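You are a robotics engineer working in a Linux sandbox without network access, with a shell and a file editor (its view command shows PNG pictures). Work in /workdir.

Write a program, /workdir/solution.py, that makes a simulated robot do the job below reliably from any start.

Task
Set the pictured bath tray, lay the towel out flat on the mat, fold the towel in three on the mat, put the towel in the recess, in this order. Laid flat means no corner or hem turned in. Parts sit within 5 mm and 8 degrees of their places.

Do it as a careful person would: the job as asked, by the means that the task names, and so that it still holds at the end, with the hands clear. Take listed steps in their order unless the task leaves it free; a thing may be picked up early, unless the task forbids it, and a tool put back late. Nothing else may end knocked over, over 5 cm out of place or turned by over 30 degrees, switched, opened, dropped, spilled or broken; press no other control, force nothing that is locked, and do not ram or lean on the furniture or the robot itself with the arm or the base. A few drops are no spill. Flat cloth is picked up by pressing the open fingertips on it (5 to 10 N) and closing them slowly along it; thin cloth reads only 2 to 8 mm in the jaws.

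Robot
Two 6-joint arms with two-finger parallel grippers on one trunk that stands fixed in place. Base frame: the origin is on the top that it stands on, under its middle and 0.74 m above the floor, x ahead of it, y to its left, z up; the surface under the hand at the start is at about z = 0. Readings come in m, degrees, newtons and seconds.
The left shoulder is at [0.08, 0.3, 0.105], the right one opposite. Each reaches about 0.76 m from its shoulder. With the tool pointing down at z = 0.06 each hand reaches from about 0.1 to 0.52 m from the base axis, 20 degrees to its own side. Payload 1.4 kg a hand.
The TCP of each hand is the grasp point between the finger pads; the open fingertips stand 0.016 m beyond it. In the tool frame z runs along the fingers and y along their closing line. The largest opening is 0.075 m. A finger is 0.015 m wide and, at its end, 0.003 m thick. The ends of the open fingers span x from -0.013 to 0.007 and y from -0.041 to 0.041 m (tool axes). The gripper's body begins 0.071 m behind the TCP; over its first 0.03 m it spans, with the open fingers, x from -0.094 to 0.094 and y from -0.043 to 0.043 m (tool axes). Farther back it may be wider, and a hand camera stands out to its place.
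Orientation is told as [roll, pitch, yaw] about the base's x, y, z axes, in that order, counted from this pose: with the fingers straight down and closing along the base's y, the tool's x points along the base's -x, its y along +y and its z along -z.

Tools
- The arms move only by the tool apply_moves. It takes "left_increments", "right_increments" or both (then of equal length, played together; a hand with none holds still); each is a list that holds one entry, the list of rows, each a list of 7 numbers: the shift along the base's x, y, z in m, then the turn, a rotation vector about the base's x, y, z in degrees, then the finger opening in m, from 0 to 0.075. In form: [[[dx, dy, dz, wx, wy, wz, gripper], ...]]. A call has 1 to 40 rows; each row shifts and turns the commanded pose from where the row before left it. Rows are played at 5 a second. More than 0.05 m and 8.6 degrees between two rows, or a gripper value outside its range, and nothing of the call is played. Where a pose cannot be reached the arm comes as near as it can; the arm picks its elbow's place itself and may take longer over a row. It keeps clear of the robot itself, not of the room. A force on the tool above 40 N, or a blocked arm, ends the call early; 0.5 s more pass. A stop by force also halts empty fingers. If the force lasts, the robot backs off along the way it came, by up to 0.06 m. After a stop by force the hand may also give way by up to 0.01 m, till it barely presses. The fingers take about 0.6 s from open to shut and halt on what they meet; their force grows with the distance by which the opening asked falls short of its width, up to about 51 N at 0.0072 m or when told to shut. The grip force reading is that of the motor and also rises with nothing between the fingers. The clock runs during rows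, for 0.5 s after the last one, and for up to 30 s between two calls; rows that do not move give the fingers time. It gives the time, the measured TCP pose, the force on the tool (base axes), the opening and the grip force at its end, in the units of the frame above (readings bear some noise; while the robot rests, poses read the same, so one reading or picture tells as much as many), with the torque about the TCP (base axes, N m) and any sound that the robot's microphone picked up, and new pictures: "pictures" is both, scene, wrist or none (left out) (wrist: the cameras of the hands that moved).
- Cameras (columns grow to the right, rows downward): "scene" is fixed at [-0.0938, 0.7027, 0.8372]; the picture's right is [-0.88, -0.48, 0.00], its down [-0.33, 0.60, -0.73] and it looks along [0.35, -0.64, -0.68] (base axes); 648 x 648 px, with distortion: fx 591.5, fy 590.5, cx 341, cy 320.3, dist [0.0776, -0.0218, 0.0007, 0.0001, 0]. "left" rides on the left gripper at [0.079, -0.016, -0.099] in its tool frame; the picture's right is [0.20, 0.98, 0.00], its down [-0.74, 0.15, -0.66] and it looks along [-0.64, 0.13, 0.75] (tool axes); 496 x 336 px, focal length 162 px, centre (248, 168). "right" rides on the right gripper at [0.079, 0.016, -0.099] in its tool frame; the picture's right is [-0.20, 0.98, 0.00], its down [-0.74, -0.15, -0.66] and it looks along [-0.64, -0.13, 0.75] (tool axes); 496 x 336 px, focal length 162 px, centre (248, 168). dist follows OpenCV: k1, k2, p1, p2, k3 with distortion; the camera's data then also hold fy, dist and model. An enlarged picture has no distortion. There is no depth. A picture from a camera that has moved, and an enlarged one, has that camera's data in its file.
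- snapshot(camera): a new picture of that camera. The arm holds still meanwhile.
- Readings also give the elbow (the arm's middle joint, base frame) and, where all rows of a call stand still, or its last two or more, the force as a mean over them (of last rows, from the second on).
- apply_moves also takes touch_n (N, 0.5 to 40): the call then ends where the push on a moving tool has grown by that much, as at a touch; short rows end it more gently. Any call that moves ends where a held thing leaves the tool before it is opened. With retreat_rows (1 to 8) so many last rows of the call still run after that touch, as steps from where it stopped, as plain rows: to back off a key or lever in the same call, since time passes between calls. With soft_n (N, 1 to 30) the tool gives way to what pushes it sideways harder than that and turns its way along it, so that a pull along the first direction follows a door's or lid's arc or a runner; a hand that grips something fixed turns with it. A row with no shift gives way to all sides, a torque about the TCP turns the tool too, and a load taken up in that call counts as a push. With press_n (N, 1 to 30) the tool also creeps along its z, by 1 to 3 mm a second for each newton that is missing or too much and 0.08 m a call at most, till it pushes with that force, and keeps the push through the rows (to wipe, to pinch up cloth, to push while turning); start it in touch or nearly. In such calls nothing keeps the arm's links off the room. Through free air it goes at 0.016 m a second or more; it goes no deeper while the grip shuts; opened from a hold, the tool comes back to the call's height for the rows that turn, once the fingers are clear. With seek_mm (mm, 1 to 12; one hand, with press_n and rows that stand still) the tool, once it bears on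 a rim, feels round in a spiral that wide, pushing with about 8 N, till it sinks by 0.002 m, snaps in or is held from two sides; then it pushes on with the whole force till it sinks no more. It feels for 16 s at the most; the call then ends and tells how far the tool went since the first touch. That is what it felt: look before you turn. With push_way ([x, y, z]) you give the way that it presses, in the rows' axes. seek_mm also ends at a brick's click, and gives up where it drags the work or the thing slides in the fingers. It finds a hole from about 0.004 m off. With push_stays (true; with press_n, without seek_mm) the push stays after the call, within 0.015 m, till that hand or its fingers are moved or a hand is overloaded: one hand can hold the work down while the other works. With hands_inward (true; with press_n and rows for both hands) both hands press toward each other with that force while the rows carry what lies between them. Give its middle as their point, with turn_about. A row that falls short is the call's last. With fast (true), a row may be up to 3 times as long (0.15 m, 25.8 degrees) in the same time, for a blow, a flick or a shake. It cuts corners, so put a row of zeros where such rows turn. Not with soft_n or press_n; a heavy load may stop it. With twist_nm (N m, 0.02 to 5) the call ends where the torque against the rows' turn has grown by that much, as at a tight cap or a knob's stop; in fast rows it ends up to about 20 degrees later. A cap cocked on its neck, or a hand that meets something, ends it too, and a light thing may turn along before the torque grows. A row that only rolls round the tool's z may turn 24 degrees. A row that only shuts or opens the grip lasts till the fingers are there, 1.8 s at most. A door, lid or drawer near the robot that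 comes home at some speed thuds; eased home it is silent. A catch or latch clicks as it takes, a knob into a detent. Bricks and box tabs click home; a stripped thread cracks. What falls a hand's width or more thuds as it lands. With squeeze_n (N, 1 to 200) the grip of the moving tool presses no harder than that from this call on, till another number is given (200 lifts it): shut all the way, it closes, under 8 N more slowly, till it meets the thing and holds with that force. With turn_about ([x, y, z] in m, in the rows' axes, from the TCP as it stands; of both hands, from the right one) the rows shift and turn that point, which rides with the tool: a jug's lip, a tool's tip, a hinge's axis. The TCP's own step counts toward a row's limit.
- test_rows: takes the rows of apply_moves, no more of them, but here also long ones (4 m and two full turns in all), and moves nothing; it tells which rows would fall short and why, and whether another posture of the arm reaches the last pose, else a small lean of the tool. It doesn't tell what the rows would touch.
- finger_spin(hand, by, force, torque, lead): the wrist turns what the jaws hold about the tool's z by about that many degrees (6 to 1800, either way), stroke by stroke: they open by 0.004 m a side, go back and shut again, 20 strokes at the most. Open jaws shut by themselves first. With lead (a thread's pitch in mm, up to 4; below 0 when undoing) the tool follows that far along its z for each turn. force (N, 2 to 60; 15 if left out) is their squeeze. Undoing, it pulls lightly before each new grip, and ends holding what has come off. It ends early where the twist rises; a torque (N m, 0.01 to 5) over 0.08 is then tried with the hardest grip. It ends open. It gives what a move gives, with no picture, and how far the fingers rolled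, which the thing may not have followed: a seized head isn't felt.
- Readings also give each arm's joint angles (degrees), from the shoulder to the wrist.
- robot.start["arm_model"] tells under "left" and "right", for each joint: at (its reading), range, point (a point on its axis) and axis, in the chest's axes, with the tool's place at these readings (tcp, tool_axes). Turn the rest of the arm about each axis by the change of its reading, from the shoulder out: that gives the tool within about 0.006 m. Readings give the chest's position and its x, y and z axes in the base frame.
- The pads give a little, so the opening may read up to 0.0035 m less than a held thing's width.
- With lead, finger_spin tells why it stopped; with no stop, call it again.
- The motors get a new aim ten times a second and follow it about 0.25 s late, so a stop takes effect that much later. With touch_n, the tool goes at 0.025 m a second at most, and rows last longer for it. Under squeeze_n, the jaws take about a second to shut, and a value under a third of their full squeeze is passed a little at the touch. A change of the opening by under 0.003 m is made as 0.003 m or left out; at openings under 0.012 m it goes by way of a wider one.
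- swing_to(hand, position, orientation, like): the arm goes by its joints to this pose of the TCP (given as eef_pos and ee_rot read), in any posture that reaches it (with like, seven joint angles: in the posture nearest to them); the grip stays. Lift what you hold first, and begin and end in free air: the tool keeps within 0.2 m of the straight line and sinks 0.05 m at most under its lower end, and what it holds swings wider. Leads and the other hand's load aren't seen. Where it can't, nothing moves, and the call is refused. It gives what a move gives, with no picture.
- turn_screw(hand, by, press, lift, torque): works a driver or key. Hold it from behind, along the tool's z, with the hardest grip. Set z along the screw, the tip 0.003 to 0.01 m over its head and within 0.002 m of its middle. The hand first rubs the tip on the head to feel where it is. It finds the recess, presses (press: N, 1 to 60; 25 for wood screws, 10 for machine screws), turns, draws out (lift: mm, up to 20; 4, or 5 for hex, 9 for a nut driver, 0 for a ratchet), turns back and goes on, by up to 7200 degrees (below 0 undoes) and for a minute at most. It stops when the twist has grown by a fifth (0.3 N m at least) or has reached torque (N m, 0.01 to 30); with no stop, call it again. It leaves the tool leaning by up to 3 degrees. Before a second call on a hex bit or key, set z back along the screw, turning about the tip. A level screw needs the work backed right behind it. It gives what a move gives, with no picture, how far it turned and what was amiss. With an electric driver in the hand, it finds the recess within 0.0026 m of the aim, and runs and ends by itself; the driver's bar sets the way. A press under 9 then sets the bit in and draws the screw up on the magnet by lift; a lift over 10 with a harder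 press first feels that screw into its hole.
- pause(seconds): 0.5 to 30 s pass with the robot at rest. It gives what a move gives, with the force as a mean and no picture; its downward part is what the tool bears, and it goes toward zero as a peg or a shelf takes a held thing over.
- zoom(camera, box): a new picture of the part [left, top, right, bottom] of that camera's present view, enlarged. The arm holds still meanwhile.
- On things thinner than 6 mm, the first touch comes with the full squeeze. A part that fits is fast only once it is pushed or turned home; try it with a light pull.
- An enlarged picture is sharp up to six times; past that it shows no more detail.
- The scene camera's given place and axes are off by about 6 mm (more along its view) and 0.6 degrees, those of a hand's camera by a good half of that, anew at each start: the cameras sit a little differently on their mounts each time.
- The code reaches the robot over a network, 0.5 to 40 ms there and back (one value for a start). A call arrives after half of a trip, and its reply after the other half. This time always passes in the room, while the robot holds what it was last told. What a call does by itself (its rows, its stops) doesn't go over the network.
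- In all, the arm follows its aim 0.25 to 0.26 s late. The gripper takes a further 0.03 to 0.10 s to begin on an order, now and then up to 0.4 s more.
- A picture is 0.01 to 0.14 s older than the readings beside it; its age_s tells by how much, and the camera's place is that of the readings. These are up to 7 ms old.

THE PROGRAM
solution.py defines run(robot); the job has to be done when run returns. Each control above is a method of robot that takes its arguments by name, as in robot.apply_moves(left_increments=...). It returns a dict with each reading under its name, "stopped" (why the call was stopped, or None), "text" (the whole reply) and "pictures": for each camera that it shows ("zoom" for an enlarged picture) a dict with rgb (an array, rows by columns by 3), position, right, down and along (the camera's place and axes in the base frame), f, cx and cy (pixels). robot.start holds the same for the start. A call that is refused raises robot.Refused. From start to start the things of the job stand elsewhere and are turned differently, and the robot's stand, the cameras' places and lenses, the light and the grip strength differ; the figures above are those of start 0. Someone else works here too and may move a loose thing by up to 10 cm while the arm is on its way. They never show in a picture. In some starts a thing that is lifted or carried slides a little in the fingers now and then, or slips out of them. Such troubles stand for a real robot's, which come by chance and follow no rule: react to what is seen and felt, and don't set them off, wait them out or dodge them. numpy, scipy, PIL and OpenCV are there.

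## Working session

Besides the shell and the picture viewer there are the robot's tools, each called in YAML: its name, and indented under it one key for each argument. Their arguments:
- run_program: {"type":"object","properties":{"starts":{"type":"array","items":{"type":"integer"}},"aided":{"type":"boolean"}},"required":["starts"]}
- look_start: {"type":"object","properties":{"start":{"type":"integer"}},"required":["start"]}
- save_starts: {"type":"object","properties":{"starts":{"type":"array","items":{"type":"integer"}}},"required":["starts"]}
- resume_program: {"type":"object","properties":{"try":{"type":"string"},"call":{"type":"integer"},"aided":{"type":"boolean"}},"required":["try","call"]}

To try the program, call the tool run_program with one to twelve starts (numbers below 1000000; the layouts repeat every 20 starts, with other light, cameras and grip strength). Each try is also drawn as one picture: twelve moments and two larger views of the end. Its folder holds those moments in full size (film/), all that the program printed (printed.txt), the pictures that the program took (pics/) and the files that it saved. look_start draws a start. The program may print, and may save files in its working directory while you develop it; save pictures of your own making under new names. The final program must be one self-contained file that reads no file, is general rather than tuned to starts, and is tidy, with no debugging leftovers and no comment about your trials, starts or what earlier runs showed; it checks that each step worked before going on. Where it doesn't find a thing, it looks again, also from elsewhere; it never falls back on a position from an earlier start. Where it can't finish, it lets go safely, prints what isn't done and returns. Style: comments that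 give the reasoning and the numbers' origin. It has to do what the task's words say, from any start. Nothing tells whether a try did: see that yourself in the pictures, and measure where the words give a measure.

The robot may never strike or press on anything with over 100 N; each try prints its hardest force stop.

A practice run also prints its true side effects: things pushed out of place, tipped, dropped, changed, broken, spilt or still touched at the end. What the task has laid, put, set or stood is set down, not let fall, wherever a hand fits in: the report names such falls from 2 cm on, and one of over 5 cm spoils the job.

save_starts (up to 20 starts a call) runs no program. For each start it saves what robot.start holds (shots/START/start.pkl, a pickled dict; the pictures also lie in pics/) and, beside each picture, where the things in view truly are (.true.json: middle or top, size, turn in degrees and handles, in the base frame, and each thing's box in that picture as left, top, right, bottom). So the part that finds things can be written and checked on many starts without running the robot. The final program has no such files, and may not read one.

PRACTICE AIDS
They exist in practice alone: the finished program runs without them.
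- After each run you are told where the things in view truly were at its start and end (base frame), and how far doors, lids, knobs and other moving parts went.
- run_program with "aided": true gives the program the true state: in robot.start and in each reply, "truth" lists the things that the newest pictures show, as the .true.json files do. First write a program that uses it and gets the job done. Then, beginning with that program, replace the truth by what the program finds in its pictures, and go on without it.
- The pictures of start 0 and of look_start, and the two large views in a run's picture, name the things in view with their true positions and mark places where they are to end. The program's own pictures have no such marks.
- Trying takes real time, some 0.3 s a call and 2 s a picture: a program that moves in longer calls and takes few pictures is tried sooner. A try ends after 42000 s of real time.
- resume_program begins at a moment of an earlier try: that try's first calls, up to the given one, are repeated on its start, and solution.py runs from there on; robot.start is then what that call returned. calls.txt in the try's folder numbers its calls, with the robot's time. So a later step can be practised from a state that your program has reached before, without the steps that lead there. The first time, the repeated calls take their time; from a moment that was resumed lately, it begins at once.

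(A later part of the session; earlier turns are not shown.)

run_program:
  starts: [0,1,2,3,4,5,6,7,8,9,10,11]
  aided: true

```text
start 0: the program ran to its end; ended at 456 s after 274 calls; force stops 0; side effects: none; picture: runs/011_start0/film.png
truly, at the start (base frame, m): bath oil bottle middle [0.486, -0.422, 0.044], turned 71.0 degrees; lotion bottle middle [0.479, -0.539, 0.044], turned 110.0 degrees; mouthwash bottle middle [0.41, -0.431, 0.044], turned 14.0 degrees; cotton bud tub middle [0.387, -0.51, 0.038], turned 107.0 degrees; tub lid middle [0.23, -0.553, 0.009], turned -86.0 degrees; soap dish middle [0.301, -0.441, 0.009], turned -3.0 degrees; soap bar middle [0.212, -0.411, 0.011], turned -128.0 degrees; towel middle [0.372, 0.429, 0.024], its own corners [[0.447, 0.475, 0.004], [0.431, 0.344, 0.003], [0.263, 0.344, 0.003], [0.409, 0.511, 0.007]], 26% lying open; mat top [0.36, 0.085, 0.0], turned -90.0 degrees; recess top [0.355, -0.186, 0.006], turned -90.0 degrees; shampoo miniature middle [0.339, -0.614, 0.039], turned -44.0 degrees; soap carton middle [0.22, -0.684, 0.01], turned -87.0 degrees; comb carton middle [0.284, -0.66, 0.009], turned -84.0 degrees; face wipes pack middle [0.23, -0.8, 0.009], turned -90.0 degrees; toothbrush carton middle [0.402, -0.702, 0.01], turned -75.0 degrees; toothbrush carton middle [0.358, -0.785, 0.01], turned -80.0 degrees
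truly, at the end (base frame, m): bath oil bottle middle [0.486, -0.422, 0.044], turned 71.0 degrees; lotion bottle middle [0.479, -0.539, 0.044], turned 110.0 degrees; mouthwash bottle middle [0.41, -0.431, 0.044], turned 14.0 degrees; cotton bud tub middle [0.387, -0.51, 0.038], turned 107.0 degrees; tub lid middle [0.23, -0.553, 0.009], turned -86.0 degrees; soap dish middle [0.301, -0.441, 0.009], turned -3.0 degrees; soap bar middle [0.212, -0.411, 0.011], turned -128.0 degrees; towel middle [0.354, -0.172, 0.019], its own corners [[0.5, -0.221, 0.009], [0.219, -0.211, 0.009], [0.227, -0.207, 0.027], [0.485, -0.153, 0.028]], 37% lying open; mat top [0.36, 0.085, 0.0], turned -90.0 degrees; recess top [0.355, -0.186, 0.006], turned -90.0 degrees; bath tray middle [0.355, -0.235, 0.012], turned -90.0 degrees; shampoo miniature middle [0.339, -0.614, 0.039], turned -44.0 degrees; bath tray leaflet middle [0.636, -0.199, 0.133], turned -90.0 degrees; light switch rocker middle [0.735, 0.2, 0.403], turned to 7.0 degrees (shut -7.0, open 7.0); comb carton middle [0.284, -0.66, 0.009], turned -84.0 degrees; face wipes pack middle [0.485, -0.632, 0.009], turned 0.0 degrees
truly, parts that move: light switch rocker turns from -7 (shut) to 7 (open) degrees: 7 at the start, 7 to 7 on the way, 7 at the end
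Trying again: the towel is no longer where it was.
Trying again: the towel is no longer where it was.
Trying again: the towel is no longer where it was.
Trying again: a pose on the way is out of reach.
Trying again: the fingers have no hold on the towel.
done 456

start 1: the program ran to its end; ended at 378 s after 203 calls; force stops 0; side effects: none; picture: runs/011_start1/film.png
truly, at the start (base frame, m): bath oil bottle middle [0.354, -0.358, 0.044], turned 57.0 degrees; lotion bottle middle [0.591, -0.419, 0.044], turned -64.0 degrees; mouthwash bottle middle [0.384, -0.487, 0.044], turned 164.0 degrees; cotton bud tub middle [0.447, -0.372, 0.038], turned 171.0 degrees; tub lid middle [0.179, -0.414, 0.009], turned -162.0 degrees; soap dish middle [0.271, -0.385, 0.009], turned 175.0 degrees; soap bar middle [0.32, -0.477, 0.011], turned -73.0 degrees; towel middle [0.35, 0.502, 0.019], its own corners [[0.442, 0.561, 0.003], [0.433, 0.423, 0.003], [0.281, 0.374, 0.003], [0.317, 0.636, 0.003]], 36% lying open; recess top [0.305, -0.136, 0.006], turned -90.0 degrees; shampoo miniature middle [0.289, -0.564, 0.039], turned -44.0 degrees; comb carton middle [0.234, -0.61, 0.009], turned -84.0 degrees; soap carton middle [0.17, -0.634, 0.01], turned -87.0 degrees; toothbrush carton middle [0.352, -0.652, 0.01], turned -75.0 degrees; face wipes pack middle [0.435, -0.582, 0.009], turned 0.0 degrees; face wipes pack middle [0.18, -0.75, 0.009], turned -90.0 degrees; toothbrush carton middle [0.308, -0.735, 0.01], turned -80.0 degrees
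truly, at the end (base frame, m): bath oil bottle middle [0.354, -0.358, 0.044], turned 57.0 degrees; lotion bottle middle [0.591, -0.419, 0.044], turned -64.0 degrees; mouthwash bottle middle [0.384, -0.487, 0.044], turned 164.0 degrees; cotton bud tub middle [0.447, -0.372, 0.038], turned 171.0 degrees; tub lid middle [0.179, -0.414, 0.009], turned -162.0 degrees; soap dish middle [0.271, -0.385, 0.009], turned 175.0 degrees; soap bar middle [0.32, -0.477, 0.011], turned -73.0 degrees; towel middle [0.339, 0.121, 0.004], its own corners [[0.479, 0.264, 0.003], [0.494, -0.003, 0.003], [0.213, -0.035, 0.003], [0.186, 0.256, 0.006]], 95% lying open; mat top [0.31, 0.135, 0.0], turned -90.0 degrees; recess top [0.305, -0.136, 0.006], turned -90.0 degrees; bath tray middle [0.305, -0.185, 0.012], turned -90.0 degrees; light switch rocker middle [0.685, 0.25, 0.403], turned to 7.0 degrees (shut -7.0, open 7.0); shampoo miniature middle [0.289, -0.564, 0.039], turned -44.0 degrees; bath tray leaflet middle [0.588, -0.15, 0.133], turned -91.0 degrees; comb carton middle [0.234, -0.61, 0.009], turned -84.0 degrees; face wipes pack middle [0.435, -0.582, 0.009], turned 0.0 degrees
truly, parts that move: light switch rocker turns from -7 (shut) to 7 (open) degrees: 7 at the start, 7 to 7 on the way, 7 at the end
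Trying again: a move was cut short by the robot's guard.
Trying again: a move was cut short by the robot's guard.
Trying again: a move was cut short by the robot's guard.
Trying again: the fingers have no hold on the towel.
Trying again: a pose on the way is out of reach.
Trying again: the fingers have no hold on the towel.
Trying again: the hem to be folded is out of reach.
se Trouble("a fold did not come out straight")
<run_path>.Trouble: a fold did not come out straight

fold 378

start 2: the program ran to its end; ended at 344 s after 182 calls; force stops 0; side effects: none; picture: runs/011_start2/film.png
truly, at the start (base frame, m): bath oil bottle middle [0.275, -0.555, 0.044], turned -115.0 degrees; lotion bottle middle [0.537, -0.455, 0.044], turned -139.0 degrees; mouthwash bottle middle [0.454, -0.454, 0.044], turned 95.0 degrees; cotton bud tub middle [0.39, -0.412, 0.038], turned -68.0 degrees; tub lid middle [0.064, -0.482, 0.009], turned 164.0 degrees; soap dish middle [0.601, -0.561, 0.009], turned -143.0 degrees; soap bar middle [0.218, -0.467, 0.011], turned -33.0 degrees; towel middle [0.402, 0.363, 0.023], its own corners [[0.483, 0.435, 0.003], [0.475, 0.297, 0.003], [0.342, 0.248, 0.003], [0.415, 0.455, 0.004]], 25% lying open; mat top [0.36, 0.085, 0.0], turned -90.0 degrees; recess top [0.355, -0.186, 0.006], turned -90.0 degrees; shampoo miniature middle [0.339, -0.614, 0.039], turned -44.0 degrees; comb carton middle [0.284, -0.66, 0.009], turned -84.0 degrees; soap carton middle [0.22, -0.684, 0.01], turned -87.0 degrees; bath tray middle [0.355, -0.235, 0.012], turned -90.0 degrees; toothbrush carton middle [0.402, -0.702, 0.01], turned -75.0 degrees; face wipes pack middle [0.485, -0.632, 0.009], turned 0.0 degrees
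truly, at the end (base frame, m): bath oil bottle middle [0.275, -0.555, 0.044], turned -115.0 degrees; lotion bottle middle [0.537, -0.455, 0.044], turned -139.0 degrees; mouthwash bottle middle [0.454, -0.454, 0.044], turned 95.0 degrees; cotton bud tub middle [0.39, -0.412, 0.038], turned -68.0 degrees; tub lid middle [0.064, -0.482, 0.009], turned 164.0 degrees; soap dish middle [0.601, -0.561, 0.009], turned -143.0 degrees; soap bar middle [0.218, -0.467, 0.011], turned -33.0 degrees; towel middle [0.353, 0.068, 0.007], its own corners [[0.218, -0.083, 0.004], [0.208, 0.199, 0.003], [0.479, 0.222, 0.003], [0.462, -0.069, 0.003]], 85% lying open; mat top [0.36, 0.085, 0.0], turned -90.0 degrees; recess top [0.355, -0.186, 0.006], turned -90.0 degrees; bath tray middle [0.355, -0.235, 0.012], turned -90.0 degrees; light switch rocker middle [0.735, 0.2, 0.403], turned to 7.0 degrees (shut -7.0, open 7.0); shampoo miniature middle [0.339, -0.614, 0.039], turned -44.0 degrees; bath tray leaflet middle [0.635, -0.2, 0.133], turned -90.0 degrees; comb carton middle [0.284, -0.66, 0.009], turned -84.0 degrees; face wipes pack middle [0.485, -0.632, 0.009], turned 0.0 degrees
truly, parts that move: light switch rocker turns from -7 (shut) to 7 (open) degrees: 7 at the start, 7 to 7 on the way, 7 at the end
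Trying again: a move was cut short by the robot's guard.
le("the towel could not be laid out flat")
<run_path>.Trouble: the towel could not be laid out flat

spread 344

start 3: the program ran to its end; ended at 349 s after 183 calls; force stops 0; side effects: none; picture: runs/011_start3/film.png
truly, at the start (base frame, m): bath oil bottle middle [0.49, -0.45, 0.044], turned -169.0 degrees; lotion bottle middle [0.627, -0.465, 0.044], turned -156.0 degrees; mouthwash bottle middle [0.116, -0.522, 0.044], turned -79.0 degrees; cotton bud tub middle [0.194, -0.531, 0.038], turned 162.0 degrees; tub lid middle [0.394, -0.462, 0.009], turned 99.0 degrees; soap dish middle [0.308, -0.427, 0.009], turned -6.0 degrees; soap bar middle [0.208, -0.444, 0.011], turned 166.0 degrees; towel middle [0.345, 0.466, 0.018], its own corners [[0.457, 0.513, 0.003], [0.428, 0.39, 0.003], [0.256, 0.335, 0.003], [0.328, 0.598, 0.003]], 40% lying open; mat top [0.36, 0.085, 0.0], turned -90.0 degrees; recess top [0.355, -0.186, 0.006], turned -90.0 degrees; shampoo miniature middle [0.339, -0.614, 0.039], turned -44.0 degrees; comb carton middle [0.284, -0.66, 0.009], turned -84.0 degrees; soap carton middle [0.22, -0.684, 0.01], turned -87.0 degrees; bath tray middle [0.355, -0.235, 0.012], turned -90.0 degrees; toothbrush carton middle [0.402, -0.702, 0.01], turned -75.0 degrees; face wipes pack middle [0.485, -0.632, 0.009], turned 0.0 degrees
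truly, at the end (base frame, m): bath oil bottle middle [0.49, -0.45, 0.044], turned -169.0 degrees; lotion bottle middle [0.627, -0.465, 0.044], turned -156.0 degrees; mouthwash bottle middle [0.116, -0.522, 0.044], turned -79.0 degrees; cotton bud tub middle [0.194, -0.531, 0.038], turned 162.0 degrees; tub lid middle [0.394, -0.462, 0.009], turned 99.0 degrees; soap dish middle [0.308, -0.427, 0.009], turned -6.0 degrees; soap bar middle [0.208, -0.444, 0.011], turned 166.0 degrees; towel middle [0.375, 0.049, 0.013], its own corners [[0.367, 0.181, 0.003], [0.421, 0.208, 0.003], [0.427, -0.081, 0.003], [0.454, -0.007, 0.01]], 35% lying open; mat top [0.36, 0.085, 0.0], turned -90.0 degrees; recess top [0.355, -0.186, 0.006], turned -90.0 degrees; bath tray middle [0.355, -0.235, 0.012], turned -90.0 degrees; shampoo miniature middle [0.339, -0.614, 0.039], turned -44.0 degrees; bath tray leaflet middle [0.635, -0.2, 0.133], turned -90.0 degrees; light switch rocker middle [0.735, 0.2, 0.403], turned to 7.0 degrees (shut -7.0, open 7.0); comb carton middle [0.284, -0.66, 0.009], turned -84.0 degrees; face wipes pack middle [0.485, -0.632, 0.009], turned 0.0 degrees
truly, parts that move: light switch rocker turns from -7 (shut) to 7 (open) degrees: 7 at the start, 7 to 7 on the way, 7 at the end
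Trying again: a pose on the way is out of reach.
Trying again: a move was cut short by the robot's guard.
Trying again: a move was stopped in row 3 (left hand): the held thing left the tool; the commanded pose is now the measured one.
le("the towel could not be laid out flat")
<run_path>.Trouble: the towel could not be laid out flat

spread 349

start 4: the program ran to its end; ended at 254 s after 148 calls; force stops 0; side effects: none; picture: runs/011_start4/film.png
truly, at the start (base frame, m): bath oil bottle middle [0.265, -0.532, 0.044], turned 68.0 degrees; lotion bottle middle [0.465, -0.569, 0.044], turned 18.0 degrees; mouthwash bottle middle [0.61, -0.457, 0.044], turned 179.0 degrees; cotton bud tub middle [0.494, -0.483, 0.038], turned -7.0 degrees; tub lid middle [0.342, -0.533, 0.009], turned 148.0 degrees; soap dish middle [0.34, -0.425, 0.009], turned 19.0 degrees; soap bar middle [0.24, -0.448, 0.011], turned 133.0 degrees; towel middle [0.426, 0.434, 0.016], its own corners [[0.538, 0.444, 0.003], [0.481, 0.326, 0.003], [0.316, 0.347, 0.003], [0.408, 0.581, 0.003]], 42% lying open; mat top [0.36, 0.085, 0.0], turned -90.0 degrees; recess top [0.355, -0.186, 0.006], turned -90.0 degrees; shampoo miniature middle [0.339, -0.614, 0.039], turned -44.0 degrees; comb carton middle [0.284, -0.66, 0.009], turned -84.0 degrees; soap carton middle [0.22, -0.684, 0.01], turned -87.0 degrees; bath tray middle [0.355, -0.235, 0.012], turned -90.0 degrees; toothbrush carton middle [0.402, -0.702, 0.01], turned -75.0 degrees; face wipes pack middle [0.485, -0.632, 0.009], turned 0.0 degrees
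truly, at the end (base frame, m): bath oil bottle middle [0.265, -0.532, 0.044], turned 68.0 degrees; lotion bottle middle [0.465, -0.569, 0.044], turned 18.0 degrees; mouthwash bottle middle [0.61, -0.457, 0.044], turned 179.0 degrees; cotton bud tub middle [0.494, -0.483, 0.038], turned -7.0 degrees; tub lid middle [0.342, -0.533, 0.009], turned 148.0 degrees; soap dish middle [0.34, -0.425, 0.009], turned 19.0 degrees; soap bar middle [0.24, -0.448, 0.011], turned 133.0 degrees; towel middle [0.353, -0.194, 0.021], its own corners [[0.506, -0.263, 0.029], [0.493, -0.195, 0.024], [0.215, -0.189, 0.038], [0.213, -0.253, 0.026]], 38% lying open; mat top [0.36, 0.085, 0.0], turned -90.0 degrees; recess top [0.355, -0.186, 0.006], turned -90.0 degrees; bath tray middle [0.355, -0.235, 0.012], turned -90.0 degrees; shampoo miniature middle [0.339, -0.614, 0.039], turned -44.0 degrees; bath tray leaflet middle [0.635, -0.2, 0.133], turned -90.0 degrees; light switch rocker middle [0.735, 0.2, 0.403], turned to 7.0 degrees (shut -7.0, open 7.0); comb carton middle [0.284, -0.66, 0.009], turned -84.0 degrees
truly, parts that move: light switch rocker turns from -7 (shut) to 7 (open) degrees: 7 at the start, 7 to 7 on the way, 7 at the end
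Trying again: a move was cut short by the robot's guard.
Trying again: a move was cut short by the robot's guard.
done 254

start 5: the program ran to its end; ended at 299 s after 148 calls; force stops 0; side effects: none; picture: runs/011_start5/film.png
truly, at the start (base frame, m): bath oil bottle middle [0.273, -0.487, 0.044], turned 130.0 degrees; lotion bottle middle [0.5, -0.556, 0.044], turned 78.0 degrees; mouthwash bottle middle [0.329, -0.446, 0.044], turned 24.0 degrees; cotton bud tub middle [0.297, -0.554, 0.038], turned 79.0 degrees; tub lid middle [0.166, -0.52, 0.009], turned 162.0 degrees; soap dish middle [0.422, -0.479, 0.009], turned 112.0 degrees; soap bar middle [0.24, -0.41, 0.011], turned 92.0 degrees; towel middle [0.473, 0.364, 0.024], its own corners [[0.559, 0.435, 0.003], [0.565, 0.324, 0.003], [0.464, 0.245, 0.01], [0.448, 0.457, 0.003]], 26% lying open; mat top [0.36, 0.085, 0.0], turned -90.0 degrees; recess top [0.355, -0.186, 0.006], turned -90.0 degrees; soap carton middle [0.22, -0.684, 0.01], turned -87.0 degrees; comb carton middle [0.284, -0.66, 0.009], turned -84.0 degrees; shampoo miniature middle [0.339, -0.614, 0.039], turned -44.0 degrees; face wipes pack middle [0.23, -0.8, 0.009], turned -90.0 degrees; toothbrush carton middle [0.402, -0.702, 0.01], turned -75.0 degrees; toothbrush carton middle [0.358, -0.785, 0.01], turned -80.0 degrees
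truly, at the end (base frame, m): bath oil bottle middle [0.273, -0.487, 0.044], turned 130.0 degrees; lotion bottle middle [0.5, -0.556, 0.044], turned 78.0 degrees; mouthwash bottle middle [0.329, -0.446, 0.044], turned 24.0 degrees; cotton bud tub middle [0.297, -0.554, 0.038], turned 79.0 degrees; tub lid middle [0.166, -0.52, 0.009], turned 162.0 degrees; soap dish middle [0.422, -0.479, 0.009], turned 112.0 degrees; soap bar middle [0.24, -0.41, 0.011], turned 92.0 degrees; towel middle [0.342, 0.059, 0.004], its own corners [[0.493, 0.204, 0.003], [0.479, -0.091, 0.003], [0.195, -0.08, 0.003], [0.204, 0.203, 0.005]], 97% lying open; mat top [0.36, 0.085, 0.0], turned -90.0 degrees; recess top [0.355, -0.186, 0.006], turned -90.0 degrees; bath tray middle [0.355, -0.235, 0.012], turned -90.0 degrees; light switch rocker middle [0.735, 0.2, 0.403], turned to 7.0 degrees (shut -7.0, open 7.0); shampoo miniature middle [0.339, -0.614, 0.039], turned -44.0 degrees; bath tray leaflet middle [0.635, -0.2, 0.133], turned -90.0 degrees; comb carton middle [0.284, -0.66, 0.009], turned -84.0 degrees; face wipes pack middle [0.485, -0.632, 0.009], turned 0.0 degrees
truly, parts that move: light switch rocker turns from -7 (shut) to 7 (open) degrees: 7 at the start, 7 to 7 on the way, 7 at the end
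Trying again: the towel is no longer where it was.
Trying again: the towel is no longer where it was.
Trying again: the towel is no longer where it was.
le("the towel could not be laid out flat")
<run_path>.Trouble: the towel could not be laid out flat

spread 299

start 6: the program ran to its end; ended at 339 s after 206 calls; force stops 0; side effects: none; picture: runs/011_start6/film.png
truly, at the start (base frame, m): bath oil bottle middle [0.28, -0.549, 0.044], turned -137.0 degrees; lotion bottle middle [0.644, -0.483, 0.044], turned -55.0 degrees; mouthwash bottle middle [0.104, -0.517, 0.044], turned 13.0 degrees; cotton bud tub middle [0.496, -0.438, 0.038], turned -152.0 degrees; tub lid middle [0.362, -0.542, 0.009], turned 125.0 degrees; soap dish middle [0.284, -0.425, 0.009], turned -72.0 degrees; soap bar middle [0.133, -0.581, 0.011], turned -14.0 degrees; towel middle [0.433, 0.442, 0.02], its own corners [[0.53, 0.502, 0.003], [0.497, 0.379, 0.003], [0.433, 0.298, 0.026], [0.422, 0.555, 0.003]], 31% lying open; mat top [0.36, 0.085, 0.0], turned -90.0 degrees; recess top [0.355, -0.186, 0.006], turned -90.0 degrees; shampoo miniature middle [0.339, -0.614, 0.039], turned -44.0 degrees; comb carton middle [0.284, -0.66, 0.009], turned -84.0 degrees; soap carton middle [0.22, -0.684, 0.01], turned -87.0 degrees; toothbrush carton middle [0.402, -0.702, 0.01], turned -75.0 degrees; bath tray middle [0.355, -0.235, 0.012], turned -90.0 degrees; face wipes pack middle [0.485, -0.632, 0.009], turned 0.0 degrees
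truly, at the end (base frame, m): bath oil bottle middle [0.28, -0.549, 0.044], turned -137.0 degrees; lotion bottle middle [0.644, -0.483, 0.044], turned -55.0 degrees; mouthwash bottle middle [0.104, -0.517, 0.044], turned 13.0 degrees; cotton bud tub middle [0.496, -0.438, 0.038], turned -152.0 degrees; tub lid middle [0.362, -0.542, 0.009], turned 125.0 degrees; soap dish middle [0.284, -0.425, 0.009], turned -72.0 degrees; soap bar middle [0.133, -0.581, 0.011], turned -14.0 degrees; towel middle [0.364, -0.163, 0.024], its own corners [[0.498, -0.259, 0.04], [0.458, -0.107, 0.005], [0.266, -0.202, 0.022], [0.236, -0.269, 0.038]], 50% lying open; mat top [0.36, 0.085, 0.0], turned -90.0 degrees; recess top [0.355, -0.186, 0.006], turned -90.0 degrees; bath tray middle [0.355, -0.235, 0.012], turned -90.0 degrees; shampoo miniature middle [0.339, -0.614, 0.039], turned -44.0 degrees; bath tray leaflet middle [0.635, -0.2, 0.133], turned -90.0 degrees; light switch rocker middle [0.735, 0.2, 0.403], turned to 7.0 degrees (shut -7.0, open 7.0); comb carton middle [0.284, -0.66, 0.009], turned -84.0 degrees
truly, parts that move: light switch rocker turns from -7 (shut) to 7 (open) degrees: 7 at the start, 7 to 7 on the way, 7 at the end
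Trying again: a pose on the way is out of reach.
Trying again: the fingers have no hold on the towel.
done 339

start 7: the program ran to its end; ended at 211 s after 121 calls; force stops 0; side effects: none; picture: runs/011_start7/film.png
truly, at the start (base frame, m): bath oil bottle middle [0.614, -0.495, 0.044], turned -116.0 degrees; lotion bottle middle [0.507, -0.466, 0.044], turned -119.0 degrees; mouthwash bottle middle [0.435, -0.552, 0.044], turned -141.0 degrees; cotton bud tub middle [0.443, -0.446, 0.038], turned 39.0 degrees; tub lid middle [0.193, -0.412, 0.009], turned 137.0 degrees; soap dish middle [0.333, -0.47, 0.009], turned -20.0 degrees; soap bar middle [0.054, -0.497, 0.011], turned 79.0 degrees; towel middle [0.396, 0.475, 0.018], its own corners [[0.495, 0.538, 0.003], [0.487, 0.408, 0.003], [0.322, 0.353, 0.003], [0.339, 0.603, 0.003]], 39% lying open; mat top [0.36, 0.085, 0.0], turned -90.0 degrees; recess top [0.355, -0.186, 0.006], turned -90.0 degrees; shampoo miniature middle [0.339, -0.614, 0.039], turned -44.0 degrees; comb carton middle [0.284, -0.66, 0.009], turned -84.0 degrees; soap carton middle [0.22, -0.684, 0.01], turned -87.0 degrees; bath tray middle [0.355, -0.235, 0.012], turned -90.0 degrees; toothbrush carton middle [0.402, -0.702, 0.01], turned -75.0 degrees; face wipes pack middle [0.485, -0.632, 0.009], turned 0.0 degrees
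truly, at the end (base frame, m): bath oil bottle middle [0.614, -0.495, 0.044], turned -116.0 degrees; lotion bottle middle [0.507, -0.466, 0.044], turned -119.0 degrees; mouthwash bottle middle [0.435, -0.552, 0.044], turned -141.0 degrees; cotton bud tub middle [0.443, -0.446, 0.038], turned 39.0 degrees; tub lid middle [0.193, -0.412, 0.009], turned 137.0 degrees; soap dish middle [0.333, -0.47, 0.009], turned -20.0 degrees; soap bar middle [0.054, -0.497, 0.011], turned 79.0 degrees; towel middle [0.341, 0.068, 0.016], its own corners [[0.32, 0.204, 0.043], [0.365, 0.198, 0.022], [0.355, -0.063, 0.015], [0.317, -0.075, 0.045]], 27% lying open; mat top [0.36, 0.085, 0.0], turned -90.0 degrees; recess top [0.355, -0.186, 0.006], turned -90.0 degrees; bath tray middle [0.355, -0.235, 0.012], turned -90.0 degrees; shampoo miniature middle [0.339, -0.614, 0.039], turned -44.0 degrees; bath tray leaflet middle [0.635, -0.2, 0.133], turned -90.0 degrees; comb carton middle [0.284, -0.66, 0.009], turned -84.0 degrees
truly, parts that move: light switch rocker turns from -7 (shut) to 7 (open) degrees: 7 at the start, 7 to 7 on the way, 7 at the end
Trying again: a move was cut short by the robot's guard.
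se Trouble("a fold did not come out straight")
<run_path>.Trouble: a fold did not come out straight

fold 211

start 8: the program ran to its end; ended at 424 s after 232 calls; force stops 0; side effects: none; picture: runs/011_start8/film.png
truly, at the start (base frame, m): bath oil bottle middle [0.193, -0.521, 0.044], turned -51.0 degrees; lotion bottle middle [0.48, -0.536, 0.044], turned 116.0 degrees; mouthwash bottle middle [0.284, -0.456, 0.044], turned -152.0 degrees; cotton bud tub middle [0.57, -0.47, 0.038], turned -131.0 degrees; tub lid middle [0.38, -0.482, 0.009], turned -2.0 degrees; soap dish middle [0.425, -0.414, 0.009], turned 179.0 degrees; soap bar middle [0.224, -0.44, 0.011], turned -103.0 degrees; towel middle [0.403, 0.432, 0.018], its own corners [[0.505, 0.491, 0.003], [0.483, 0.357, 0.003], [0.325, 0.304, 0.003], [0.373, 0.562, 0.004]], 36% lying open; mat top [0.36, 0.085, 0.0], turned -90.0 degrees; recess top [0.355, -0.186, 0.006], turned -90.0 degrees; shampoo miniature middle [0.339, -0.614, 0.039], turned -44.0 degrees; comb carton middle [0.284, -0.66, 0.009], turned -84.0 degrees; soap carton middle [0.22, -0.684, 0.01], turned -87.0 degrees; bath tray middle [0.355, -0.235, 0.012], turned -90.0 degrees; toothbrush carton middle [0.402, -0.702, 0.01], turned -75.0 degrees; face wipes pack middle [0.485, -0.632, 0.009], turned 0.0 degrees
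truly, at the end (base frame, m): bath oil bottle middle [0.193, -0.521, 0.044], turned -51.0 degrees; lotion bottle middle [0.48, -0.536, 0.044], turned 116.0 degrees; mouthwash bottle middle [0.284, -0.456, 0.044], turned -152.0 degrees; cotton bud tub middle [0.57, -0.47, 0.038], turned -131.0 degrees; tub lid middle [0.38, -0.482, 0.009], turned -2.0 degrees; soap dish middle [0.425, -0.414, 0.009], turned 179.0 degrees; soap bar middle [0.224, -0.44, 0.011], turned -103.0 degrees; towel middle [0.357, -0.177, 0.016], its own corners [[0.507, -0.222, 0.029], [0.503, -0.162, 0.015], [0.209, -0.144, 0.023], [0.22, -0.224, 0.029]], 35% lying open; mat top [0.36, 0.085, 0.0], turned -90.0 degrees; recess top [0.355, -0.186, 0.006], turned -90.0 degrees; bath tray middle [0.355, -0.235, 0.012], turned -90.0 degrees; light switch rocker middle [0.735, 0.2, 0.403], turned to 7.0 degrees (shut -7.0, open 7.0); shampoo miniature middle [0.339, -0.614, 0.039], turned -44.0 degrees; bath tray leaflet middle [0.635, -0.2, 0.133], turned -90.0 degrees; comb carton middle [0.284, -0.66, 0.009], turned -84.0 degrees
truly, parts that move: light switch rocker turns from -7 (shut) to 7 (open) degrees: 7 at the start, 7 to 7 on the way, 7 at the end
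Trying again: a move was cut short by the robot's guard.
Trying again: a move was cut short by the robot's guard.
Trying again: a move was cut short by the robot's guard.
done 424

start 9: the program ran to its end; ended at 355 s after 170 calls; force stops 0; side effects: none; picture: runs/011_start9/film.png
truly, at the start (base frame, m): bath oil bottle middle [0.433, -0.308, 0.044], turned -37.0 degrees; lotion bottle middle [0.212, -0.326, 0.044], turned 40.0 degrees; mouthwash bottle middle [0.556, -0.356, 0.044], turned -9.0 degrees; cotton bud tub middle [0.47, -0.418, 0.038], turned 97.0 degrees; tub lid middle [0.27, -0.412, 0.009], turned 128.0 degrees; soap dish middle [0.33, -0.327, 0.009], turned -5.0 degrees; soap bar middle [0.152, -0.485, 0.011], turned -11.0 degrees; towel middle [0.473, 0.549, 0.022], its own corners [[0.579, 0.553, 0.003], [0.5, 0.461, 0.003], [0.394, 0.44, 0.015], [0.516, 0.637, 0.003]], 26% lying open; mat top [0.36, 0.185, 0.0], turned -90.0 degrees; recess top [0.355, -0.086, 0.006], turned -90.0 degrees; shampoo miniature middle [0.339, -0.514, 0.039], turned -44.0 degrees; comb carton middle [0.284, -0.56, 0.009], turned -84.0 degrees; soap carton middle [0.22, -0.584, 0.01], turned -87.0 degrees; toothbrush carton middle [0.402, -0.602, 0.01], turned -75.0 degrees; face wipes pack middle [0.485, -0.532, 0.009], turned 0.0 degrees; toothbrush carton middle [0.358, -0.685, 0.01], turned -80.0 degrees
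truly, at the end (base frame, m): bath oil bottle middle [0.433, -0.308, 0.044], turned -37.0 degrees; lotion bottle middle [0.212, -0.326, 0.044], turned 40.0 degrees; mouthwash bottle middle [0.556, -0.356, 0.044], turned -9.0 degrees; cotton bud tub middle [0.47, -0.418, 0.038], turned 97.0 degrees; tub lid middle [0.27, -0.412, 0.009], turned 128.0 degrees; soap dish middle [0.33, -0.327, 0.009], turned -5.0 degrees; soap bar middle [0.152, -0.485, 0.011], turned -11.0 degrees; towel middle [0.41, 0.146, 0.005], its own corners [[0.238, 0.262, 0.01], [0.306, -0.01, 0.037], [0.537, 0.03, 0.032], [0.525, 0.316, 0.003]], 94% lying open; mat top [0.36, 0.185, 0.0], turned -90.0 degrees; recess top [0.355, -0.086, 0.006], turned -90.0 degrees; light switch rocker middle [0.735, 0.3, 0.403], turned to 7.0 degrees (shut -7.0, open 7.0); bath tray middle [0.355, -0.135, 0.012], turned -90.0 degrees; shampoo miniature middle [0.339, -0.514, 0.039], turned -44.0 degrees; comb carton middle [0.284, -0.56, 0.009], turned -84.0 degrees; soap carton middle [0.22, -0.584, 0.01], turned -87.0 degrees; face wipes pack middle [0.485, -0.532, 0.009], turned 0.0 degrees
truly, parts that move: light switch rocker turns from -7 (shut) to 7 (open) degrees: 7 at the start, 7 to 7 on the way, 7 at the end
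Trying again: a move was cut short by the robot's guard.
Trying again: a move was cut short by the robot's guard.
Trying again: a move was cut short by the robot's guard.
Trying again: a move was cut short by the robot's guard.
Trying again: the towel is no longer where it was.
le("the towel could not be laid out flat")
<run_path>.Trouble: the towel could not be laid out flat

spread 355

start 10: the program ran to its end; ended at 387 s after 219 calls; force stops 0; side effects: none; picture: runs/011_start10/film.png
truly, at the start (base frame, m): bath oil bottle middle [0.466, -0.536, 0.044], turned -151.0 degrees; lotion bottle middle [0.286, -0.406, 0.044], turned 89.0 degrees; mouthwash bottle middle [0.415, -0.42, 0.044], turned -81.0 degrees; cotton bud tub middle [0.389, -0.515, 0.038], turned -40.0 degrees; tub lid middle [0.303, -0.473, 0.009], turned -128.0 degrees; soap dish middle [0.551, -0.483, 0.009], turned 53.0 degrees; soap bar middle [0.213, -0.479, 0.011], turned -152.0 degrees; towel middle [0.353, 0.34, 0.023], its own corners [[0.427, 0.411, 0.003], [0.426, 0.273, 0.003], [0.291, 0.228, 0.003], [0.326, 0.461, 0.015]], 24% lying open; mat top [0.36, 0.085, 0.0], turned -90.0 degrees; recess top [0.355, -0.186, 0.006], turned -90.0 degrees; shampoo miniature middle [0.339, -0.614, 0.039], turned -44.0 degrees; soap carton middle [0.22, -0.684, 0.01], turned -87.0 degrees; comb carton middle [0.284, -0.66, 0.009], turned -84.0 degrees; face wipes pack middle [0.23, -0.8, 0.009], turned -90.0 degrees; toothbrush carton middle [0.402, -0.702, 0.01], turned -75.0 degrees; bath tray middle [0.355, -0.235, 0.012], turned -90.0 degrees
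truly, at the end (base frame, m): bath oil bottle middle [0.466, -0.536, 0.044], turned -151.0 degrees; lotion bottle middle [0.286, -0.406, 0.044], turned 89.0 degrees; mouthwash bottle middle [0.415, -0.42, 0.044], turned -81.0 degrees; cotton bud tub middle [0.389, -0.515, 0.038], turned -40.0 degrees; tub lid middle [0.303, -0.473, 0.009], turned -128.0 degrees; soap dish middle [0.551, -0.483, 0.009], turned 53.0 degrees; soap bar middle [0.213, -0.479, 0.011], turned -152.0 degrees; towel middle [0.356, 0.058, 0.01], its own corners [[0.238, 0.184, 0.006], [0.377, 0.206, 0.025], [0.382, -0.086, 0.02], [0.352, -0.083, 0.003]], 49% lying open; mat top [0.36, 0.085, 0.0], turned -90.0 degrees; recess top [0.355, -0.186, 0.006], turned -90.0 degrees; bath tray middle [0.355, -0.235, 0.012], turned -90.0 degrees; shampoo miniature middle [0.339, -0.614, 0.039], turned -44.0 degrees; bath tray leaflet middle [0.635, -0.2, 0.133], turned -90.0 degrees; light switch rocker middle [0.735, 0.2, 0.403], turned to 7.0 degrees (shut -7.0, open 7.0); comb carton middle [0.284, -0.66, 0.009], turned -84.0 degrees
truly, parts that move: light switch rocker turns from -7 (shut) to 7 (open) degrees: 7 at the start, 7 to 7 on the way, 7 at the end
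Trying again: the towel is no longer where it was.
Trying again: the towel is no longer where it was.
Trying again: the towel is no longer where it was.
Trying again: the fingers have no hold on the towel.
se Trouble("a fold did not come out straight")
<run_path>.Trouble: a fold did not come out straight

fold 386

start 11: the program ran to its end; ended at 291 s after 139 calls; force stops 0; side effects: none; picture: runs/011_start11/film.png
truly, at the start (base frame, m): bath oil bottle middle [0.463, -0.45, 0.044], turned -81.0 degrees; lotion bottle middle [0.648, -0.463, 0.044], turned 20.0 degrees; mouthwash bottle middle [0.342, -0.411, 0.044], turned 135.0 degrees; cotton bud tub middle [0.442, -0.514, 0.038], turned -151.0 degrees; tub lid middle [0.107, -0.478, 0.009], turned -172.0 degrees; soap dish middle [0.215, -0.416, 0.009], turned -163.0 degrees; soap bar middle [0.316, -0.488, 0.011], turned 150.0 degrees; towel middle [0.394, 0.435, 0.017], its own corners [[0.519, 0.463, 0.003], [0.472, 0.355, 0.003], [0.308, 0.306, 0.003], [0.377, 0.567, 0.003]], 39% lying open; mat top [0.36, 0.085, 0.0], turned -90.0 degrees; recess top [0.355, -0.186, 0.006], turned -90.0 degrees; shampoo miniature middle [0.339, -0.614, 0.039], turned -44.0 degrees; comb carton middle [0.284, -0.66, 0.009], turned -84.0 degrees; soap carton middle [0.22, -0.684, 0.01], turned -87.0 degrees; bath tray middle [0.355, -0.235, 0.012], turned -90.0 degrees; toothbrush carton middle [0.402, -0.702, 0.01], turned -75.0 degrees; face wipes pack middle [0.485, -0.632, 0.009], turned 0.0 degrees
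truly, at the end (base frame, m): bath oil bottle middle [0.463, -0.45, 0.044], turned -81.0 degrees; lotion bottle middle [0.648, -0.463, 0.044], turned 20.0 degrees; mouthwash bottle middle [0.342, -0.411, 0.044], turned 135.0 degrees; cotton bud tub middle [0.442, -0.514, 0.038], turned -151.0 degrees; tub lid middle [0.107, -0.478, 0.009], turned -172.0 degrees; soap dish middle [0.215, -0.416, 0.009], turned -163.0 degrees; soap bar middle [0.316, -0.488, 0.011], turned 150.0 degrees; towel middle [0.34, 0.044, 0.003], its own corners [[0.196, 0.195, 0.01], [0.487, 0.182, 0.004], [0.486, -0.107, 0.013], [0.192, -0.091, 0.003]], 98% lying open; mat top [0.36, 0.085, 0.0], turned -90.0 degrees; recess top [0.355, -0.186, 0.006], turned -90.0 degrees; bath tray middle [0.355, -0.235, 0.012], turned -90.0 degrees; shampoo miniature middle [0.339, -0.614, 0.039], turned -44.0 degrees; bath tray leaflet middle [0.635, -0.2, 0.133], turned -90.0 degrees; light switch rocker middle [0.735, 0.2, 0.403], turned to 7.0 degrees (shut -7.0, open 7.0); comb carton middle [0.284, -0.66, 0.009], turned -84.0 degrees
truly, parts that move: light switch rocker turns from -7 (shut) to 7 (open) degrees: 7 at the start, 7 to 7 on the way, 7 at the end
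Trying again: a move was cut short by the robot's guard.
Trying again: a move was cut short by the robot's guard.
Trying again: a move was cut short by the robot's guard.
Trying again: the towel is no longer where it was.
le("the towel could not be laid out flat")
<run_path>.Trouble: the towel could not be laid out flat

spread 291
```

```bash
cd /workdir; for i in 0 1 2 3 4 5; do echo == $i; grep -E "TOWEL|TROUBLE|FLAT|FOLDED|span" runs/011_start$i/notes.txt | sed -E 's/\| open ([0-9.]+) top ([0-9.]+).*/|\1 \2/; s/TOWEL True//; s/size //; s/at \[.*\] (-?[0-9]+)/y\1/' | cut -c1-110; done
```

```text
== 0
[21 44s]  1 True 0.255 [0.154 0.226] fill 0.66 blunt 0.0757 y-26 |0.26 0.082
[35 82s]  1 True 0.601 [0.27 0.28] fill 0.716 blunt 0.0688 y26 |0.63 0.038
[39 88s] TROUBLE the towel is no longer where it was
[47 100s]  1 True 0.602 [0.268 0.281] fill 0.718 blunt 0.0695 y26 |0.63 0.038
[51 105s] TROUBLE the towel is no longer where it was
[59 117s]  1 True 0.597 [0.268 0.28 ] fill 0.717 blunt 0.0668 y27 |0.63 0.038
[63 122s] TROUBLE the towel is no longer where it was
[71 134s]  1 True 0.599 [0.268 0.281] fill 0.719 blunt 0.0681 y26 |0.63 0.038
[86 162s]  1 True 0.644 [0.271 0.288] fill 0.743 blunt 0.0585 y-38 |0.78 0.029
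[103 195s]  2 True 0.857 [0.291 0.305] fill 0.868 blunt 0.0568 y37 |0.91 0.019
[116 222s] span 0.24 True -1
[127 241s]  1 True 0.925 [0.298 0.301] fill 0.93 blunt 0.0337 y-3 |0.96 0.017
[137 259s] span 0.242 True 1
[152 282s]  2 True 0.935 [0.292 0.298] fill 0.968 blunt 0.011 y0 |0.98 0.013
[152 282s] FLAT
[163 300s] TROUBLE a pose on the way is out of reach
[178 323s]  3 False 0.904 [0.291 0.292] fill 0.956 blunt 0.0145 y1 |0.97 0.01
[203 356s]  1 True 0.587 [0.184 0.306] fill 0.938 blunt 0.019 y0 |0.62 0.029
[214 370s] TROUBLE the fingers have no hold on the towel
[223 384s]  1 True 0.573 [0.184 0.298] fill 0.938 blunt 0.015 y1 |0.61 0.029
[249 416s]  1 True 0.251 [0.09  0.297] fill 0.842 blunt 0.0202 y-2 |0.28 0.04
[249 416s] FOLDED
[274 456s]  1 True 0.318 [0.301 0.117] fill 0.816 blunt 0.0185 y4 |0.37 0.044
== 1
[21 41s]  1 True 0.341 [0.188 0.251] fill 0.652 blunt 0.0723 y11 |0.36 0.064
[35 77s]  1 True 0.793 [0.293 0.292] fill 0.835 blunt 0.0455 y23 |0.81 0.03
[37 90s] TROUBLE a move was cut short by the robot's guard
[46 104s]  2 True 0.78 [0.292 0.292] fill 0.823 blunt 0.0456 y23 |0.81 0.03
[48 112s] TROUBLE a move was cut short by the robot's guard
[57 126s]  2 True 0.781 [0.292 0.293] fill 0.822 blunt 0.0464 y23 |0.81 0.03
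[59 134s] TROUBLE a move was cut short by the robot's guard
[68 147s]  2 True 0.781 [0.293 0.293] fill 0.822 blunt 0.0458 y23 |0.81 0.03
[85 175s]  2 True 0.915 [0.305 0.292] fill 0.926 blunt 0.0196 y-33 |0.97 0.011
[102 211s]  2 True 0.917 [0.303 0.296] fill 0.92 blunt 0.0293 y40 |0.96 0.019
[112 230s] span 0.216 True -1
[123 249s]  1 True 0.953 [0.3   0.297] fill 0.964 blunt 0.0115 y2 |0.98 0.012
[123 249s] FLAT
[134 266s] TROUBLE the fingers have no hold on the towel
[146 289s]  2 True 0.939 [0.295 0.295] fill 0.97 blunt 0.0088 y4 |0.99 0.011
[156 305s] TROUBLE a pose on the way is out of reach
[171 330s]  3 False 0.885 [0.294 0.289] fill 0.938 blunt 0.0225 y5 |0.95 0.019
[182 348s] TROUBLE the fingers have no hold on the towel
[197 372s]  3 False 0.894 [0.293 0.291] fill 0.943 blunt 0.0226 y5 |0.95 0.017
[197 372s] TROUBLE the hem to be folded is out of reach
[203 378s]  2 True 0.898 [0.293 0.29 ] fill 0.952 blunt 0.015 y6 |0.95 0.017
    note('FLAT');stage='fold';o=th.fold(o)
== 2
[22 39s]  1 True 0.234 [0.138 0.225] fill 0.678 blunt 0.0686 y-2 |0.25 0.08
[37 76s]  1 True 0.434 [0.305 0.225] fill 0.568 blunt 0.139 y46 |0.46 0.04
[47 96s] TROUBLE a move was cut short by the robot's guard
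[60 113s]  2 True 0.463 [0.296 0.232] fill 0.607 blunt 0.1319 y44 |0.5 0.04
[75 144s] span 0.216 False 1
[87 165s]  1 True 0.909 [0.295 0.297] fill 0.935 blunt 0.0235 y3 |0.94 0.03
[97 182s] span 0.217 True -1
[109 201s]  1 True 0.909 [0.289 0.299] fill 0.945 blunt 0.015 y2 |0.94 0.023
[121 226s] span 0.224 True 1
[133 248s]  1 True 0.791 [0.257 0.308] fill 0.899 blunt 0.0206 y0 |0.82 0.034
[147 275s]  1 True 0.954 [0.299 0.298] fill 0.962 blunt 0.0108 y-41 |1.0 0.008
[161 304s]  1 True 0.936 [0.302 0.297] fill 0.941 blunt 0.02 y41 |0.98 0.023
[172 327s] span 0.225 True -1
[182 344s]  1 True 0.831 [0.277 0.299] fill 0.902 blunt 0.0331 y4 |0.85 0.034
== 3
[22 46s]  1 True 0.371 [0.198 0.268] fill 0.631 blunt 0.0804 y-9 |0.4 0.062
[36 78s]  1 True 0.859 [0.292 0.299] fill 0.884 blunt 0.0455 y31 |0.9 0.024
[50 104s] span 0.232 True -1
[62 125s]  1 True 0.927 [0.296 0.3  ] fill 0.941 blunt 0.0375 y-3 |0.96 0.028
[75 147s] span 0.231 True 1
[77 152s] TROUBLE a pose on the way is out of reach
[93 175s]  3 False 0.913 [0.295 0.296] fill 0.942 blunt 0.0133 y1 |0.96 0.014
[106 196s] span 0.219 True -1
[116 214s]  1 True 0.92 [0.291 0.303] fill 0.938 blunt 0.0178 y2 |0.95 0.025
[129 234s] TROUBLE a move was cut short by the robot's guard
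[139 254s]  1 True 0.3 [0.15  0.293] fill 0.615 blunt 0.0733 y5 |0.32 0.043
[153 282s]  1 True 0.301 [0.143 0.297] fill 0.64 blunt 0.0737 y20 |0.33 0.043
[162 296s] TROUBLE a move was stopped in row 3 (left hand): the held thing left the tool; the commanded pose i
[168 304s]  1 True 0.308 [0.146 0.299] fill 0.635 blunt 0.0765 y21 |0.33 0.039
[183 349s]  1 True 0.332 [0.151 0.288] fill 0.688 blunt 0.0616 y5 |0.35 0.036
== 4
[21 37s]  1 True 0.398 [0.244 0.233] fill 0.632 blunt 0.0884 y-42 |0.42 0.054
[35 69s]  1 True 0.853 [0.301 0.295] fill 0.865 blunt 0.0523 y27 |0.88 0.023
[37 78s] TROUBLE a move was cut short by the robot's guard
[45 92s]  1 True 0.853 [0.301 0.295] fill 0.865 blunt 0.0533 y27 |0.88 0.023
[47 102s] TROUBLE a move was cut short by the robot's guard
[53 113s]  1 True 0.851 [0.296 0.3  ] fill 0.863 blunt 0.0535 y25 |0.88 0.023
[67 139s] span 0.252 True -1
[79 160s]  1 True 0.971 [0.3 0.3] fill 0.972 blunt 0.0092 y0 |1.0 0.011
[79 160s] FLAT
[102 191s]  1 True 0.616 [0.191 0.306] fill 0.948 blunt 0.0158 y0 |0.64 0.023
[122 217s]  1 True 0.231 [0.075 0.309] fill 0.899 blunt 0.0105 y-1 |0.25 0.048
[122 217s] FOLDED
[148 254s]  1 True 0.364 [0.301 0.123] fill 0.888 blunt 0.0159 y1 |0.38 0.044
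== 5
[21 44s]  1 True 0.251 [0.147 0.212] fill 0.724 blunt 0.0543 y4 |0.26 0.082
[38 84s]  1 True 0.409 [0.18  0.324] fill 0.632 blunt 0.0749 y-22 |0.44 0.047
[43 96s] TROUBLE the towel is no longer where it was
[51 108s]  1 True 0.411 [0.18  0.325] fill 0.631 blunt 0.0759 y-22 |0.44 0.047
[55 113s] TROUBLE the towel is no longer where it was
[63 125s]  1 True 0.411 [0.18  0.325] fill 0.63 blunt 0.0765 y-22 |0.44 0.047
[67 131s] TROUBLE the towel is no longer where it was
[75 143s]  1 True 0.41 [0.18  0.325] fill 0.63 blunt 0.076 y-22 |0.44 0.047
[90 179s]  1 True 0.475 [0.195 0.336] fill 0.653 blunt 0.0886 y20 |0.51 0.042
[104 220s]  1 True 0.554 [0.214 0.316] fill 0.736 blunt 0.0858 y31 |0.58 0.03
[117 244s] span 0.247 True 1
[129 264s]  1 True 0.948 [0.296 0.299] fill 0.965 blunt 0.0154 y1 |0.98 0.011
[139 282s] span 0.222 True -1
[148 299s]  1 True 0.938 [0.296 0.3  ] fill 0.949 blunt 0.0142 y-1 |0.97 0.016
```

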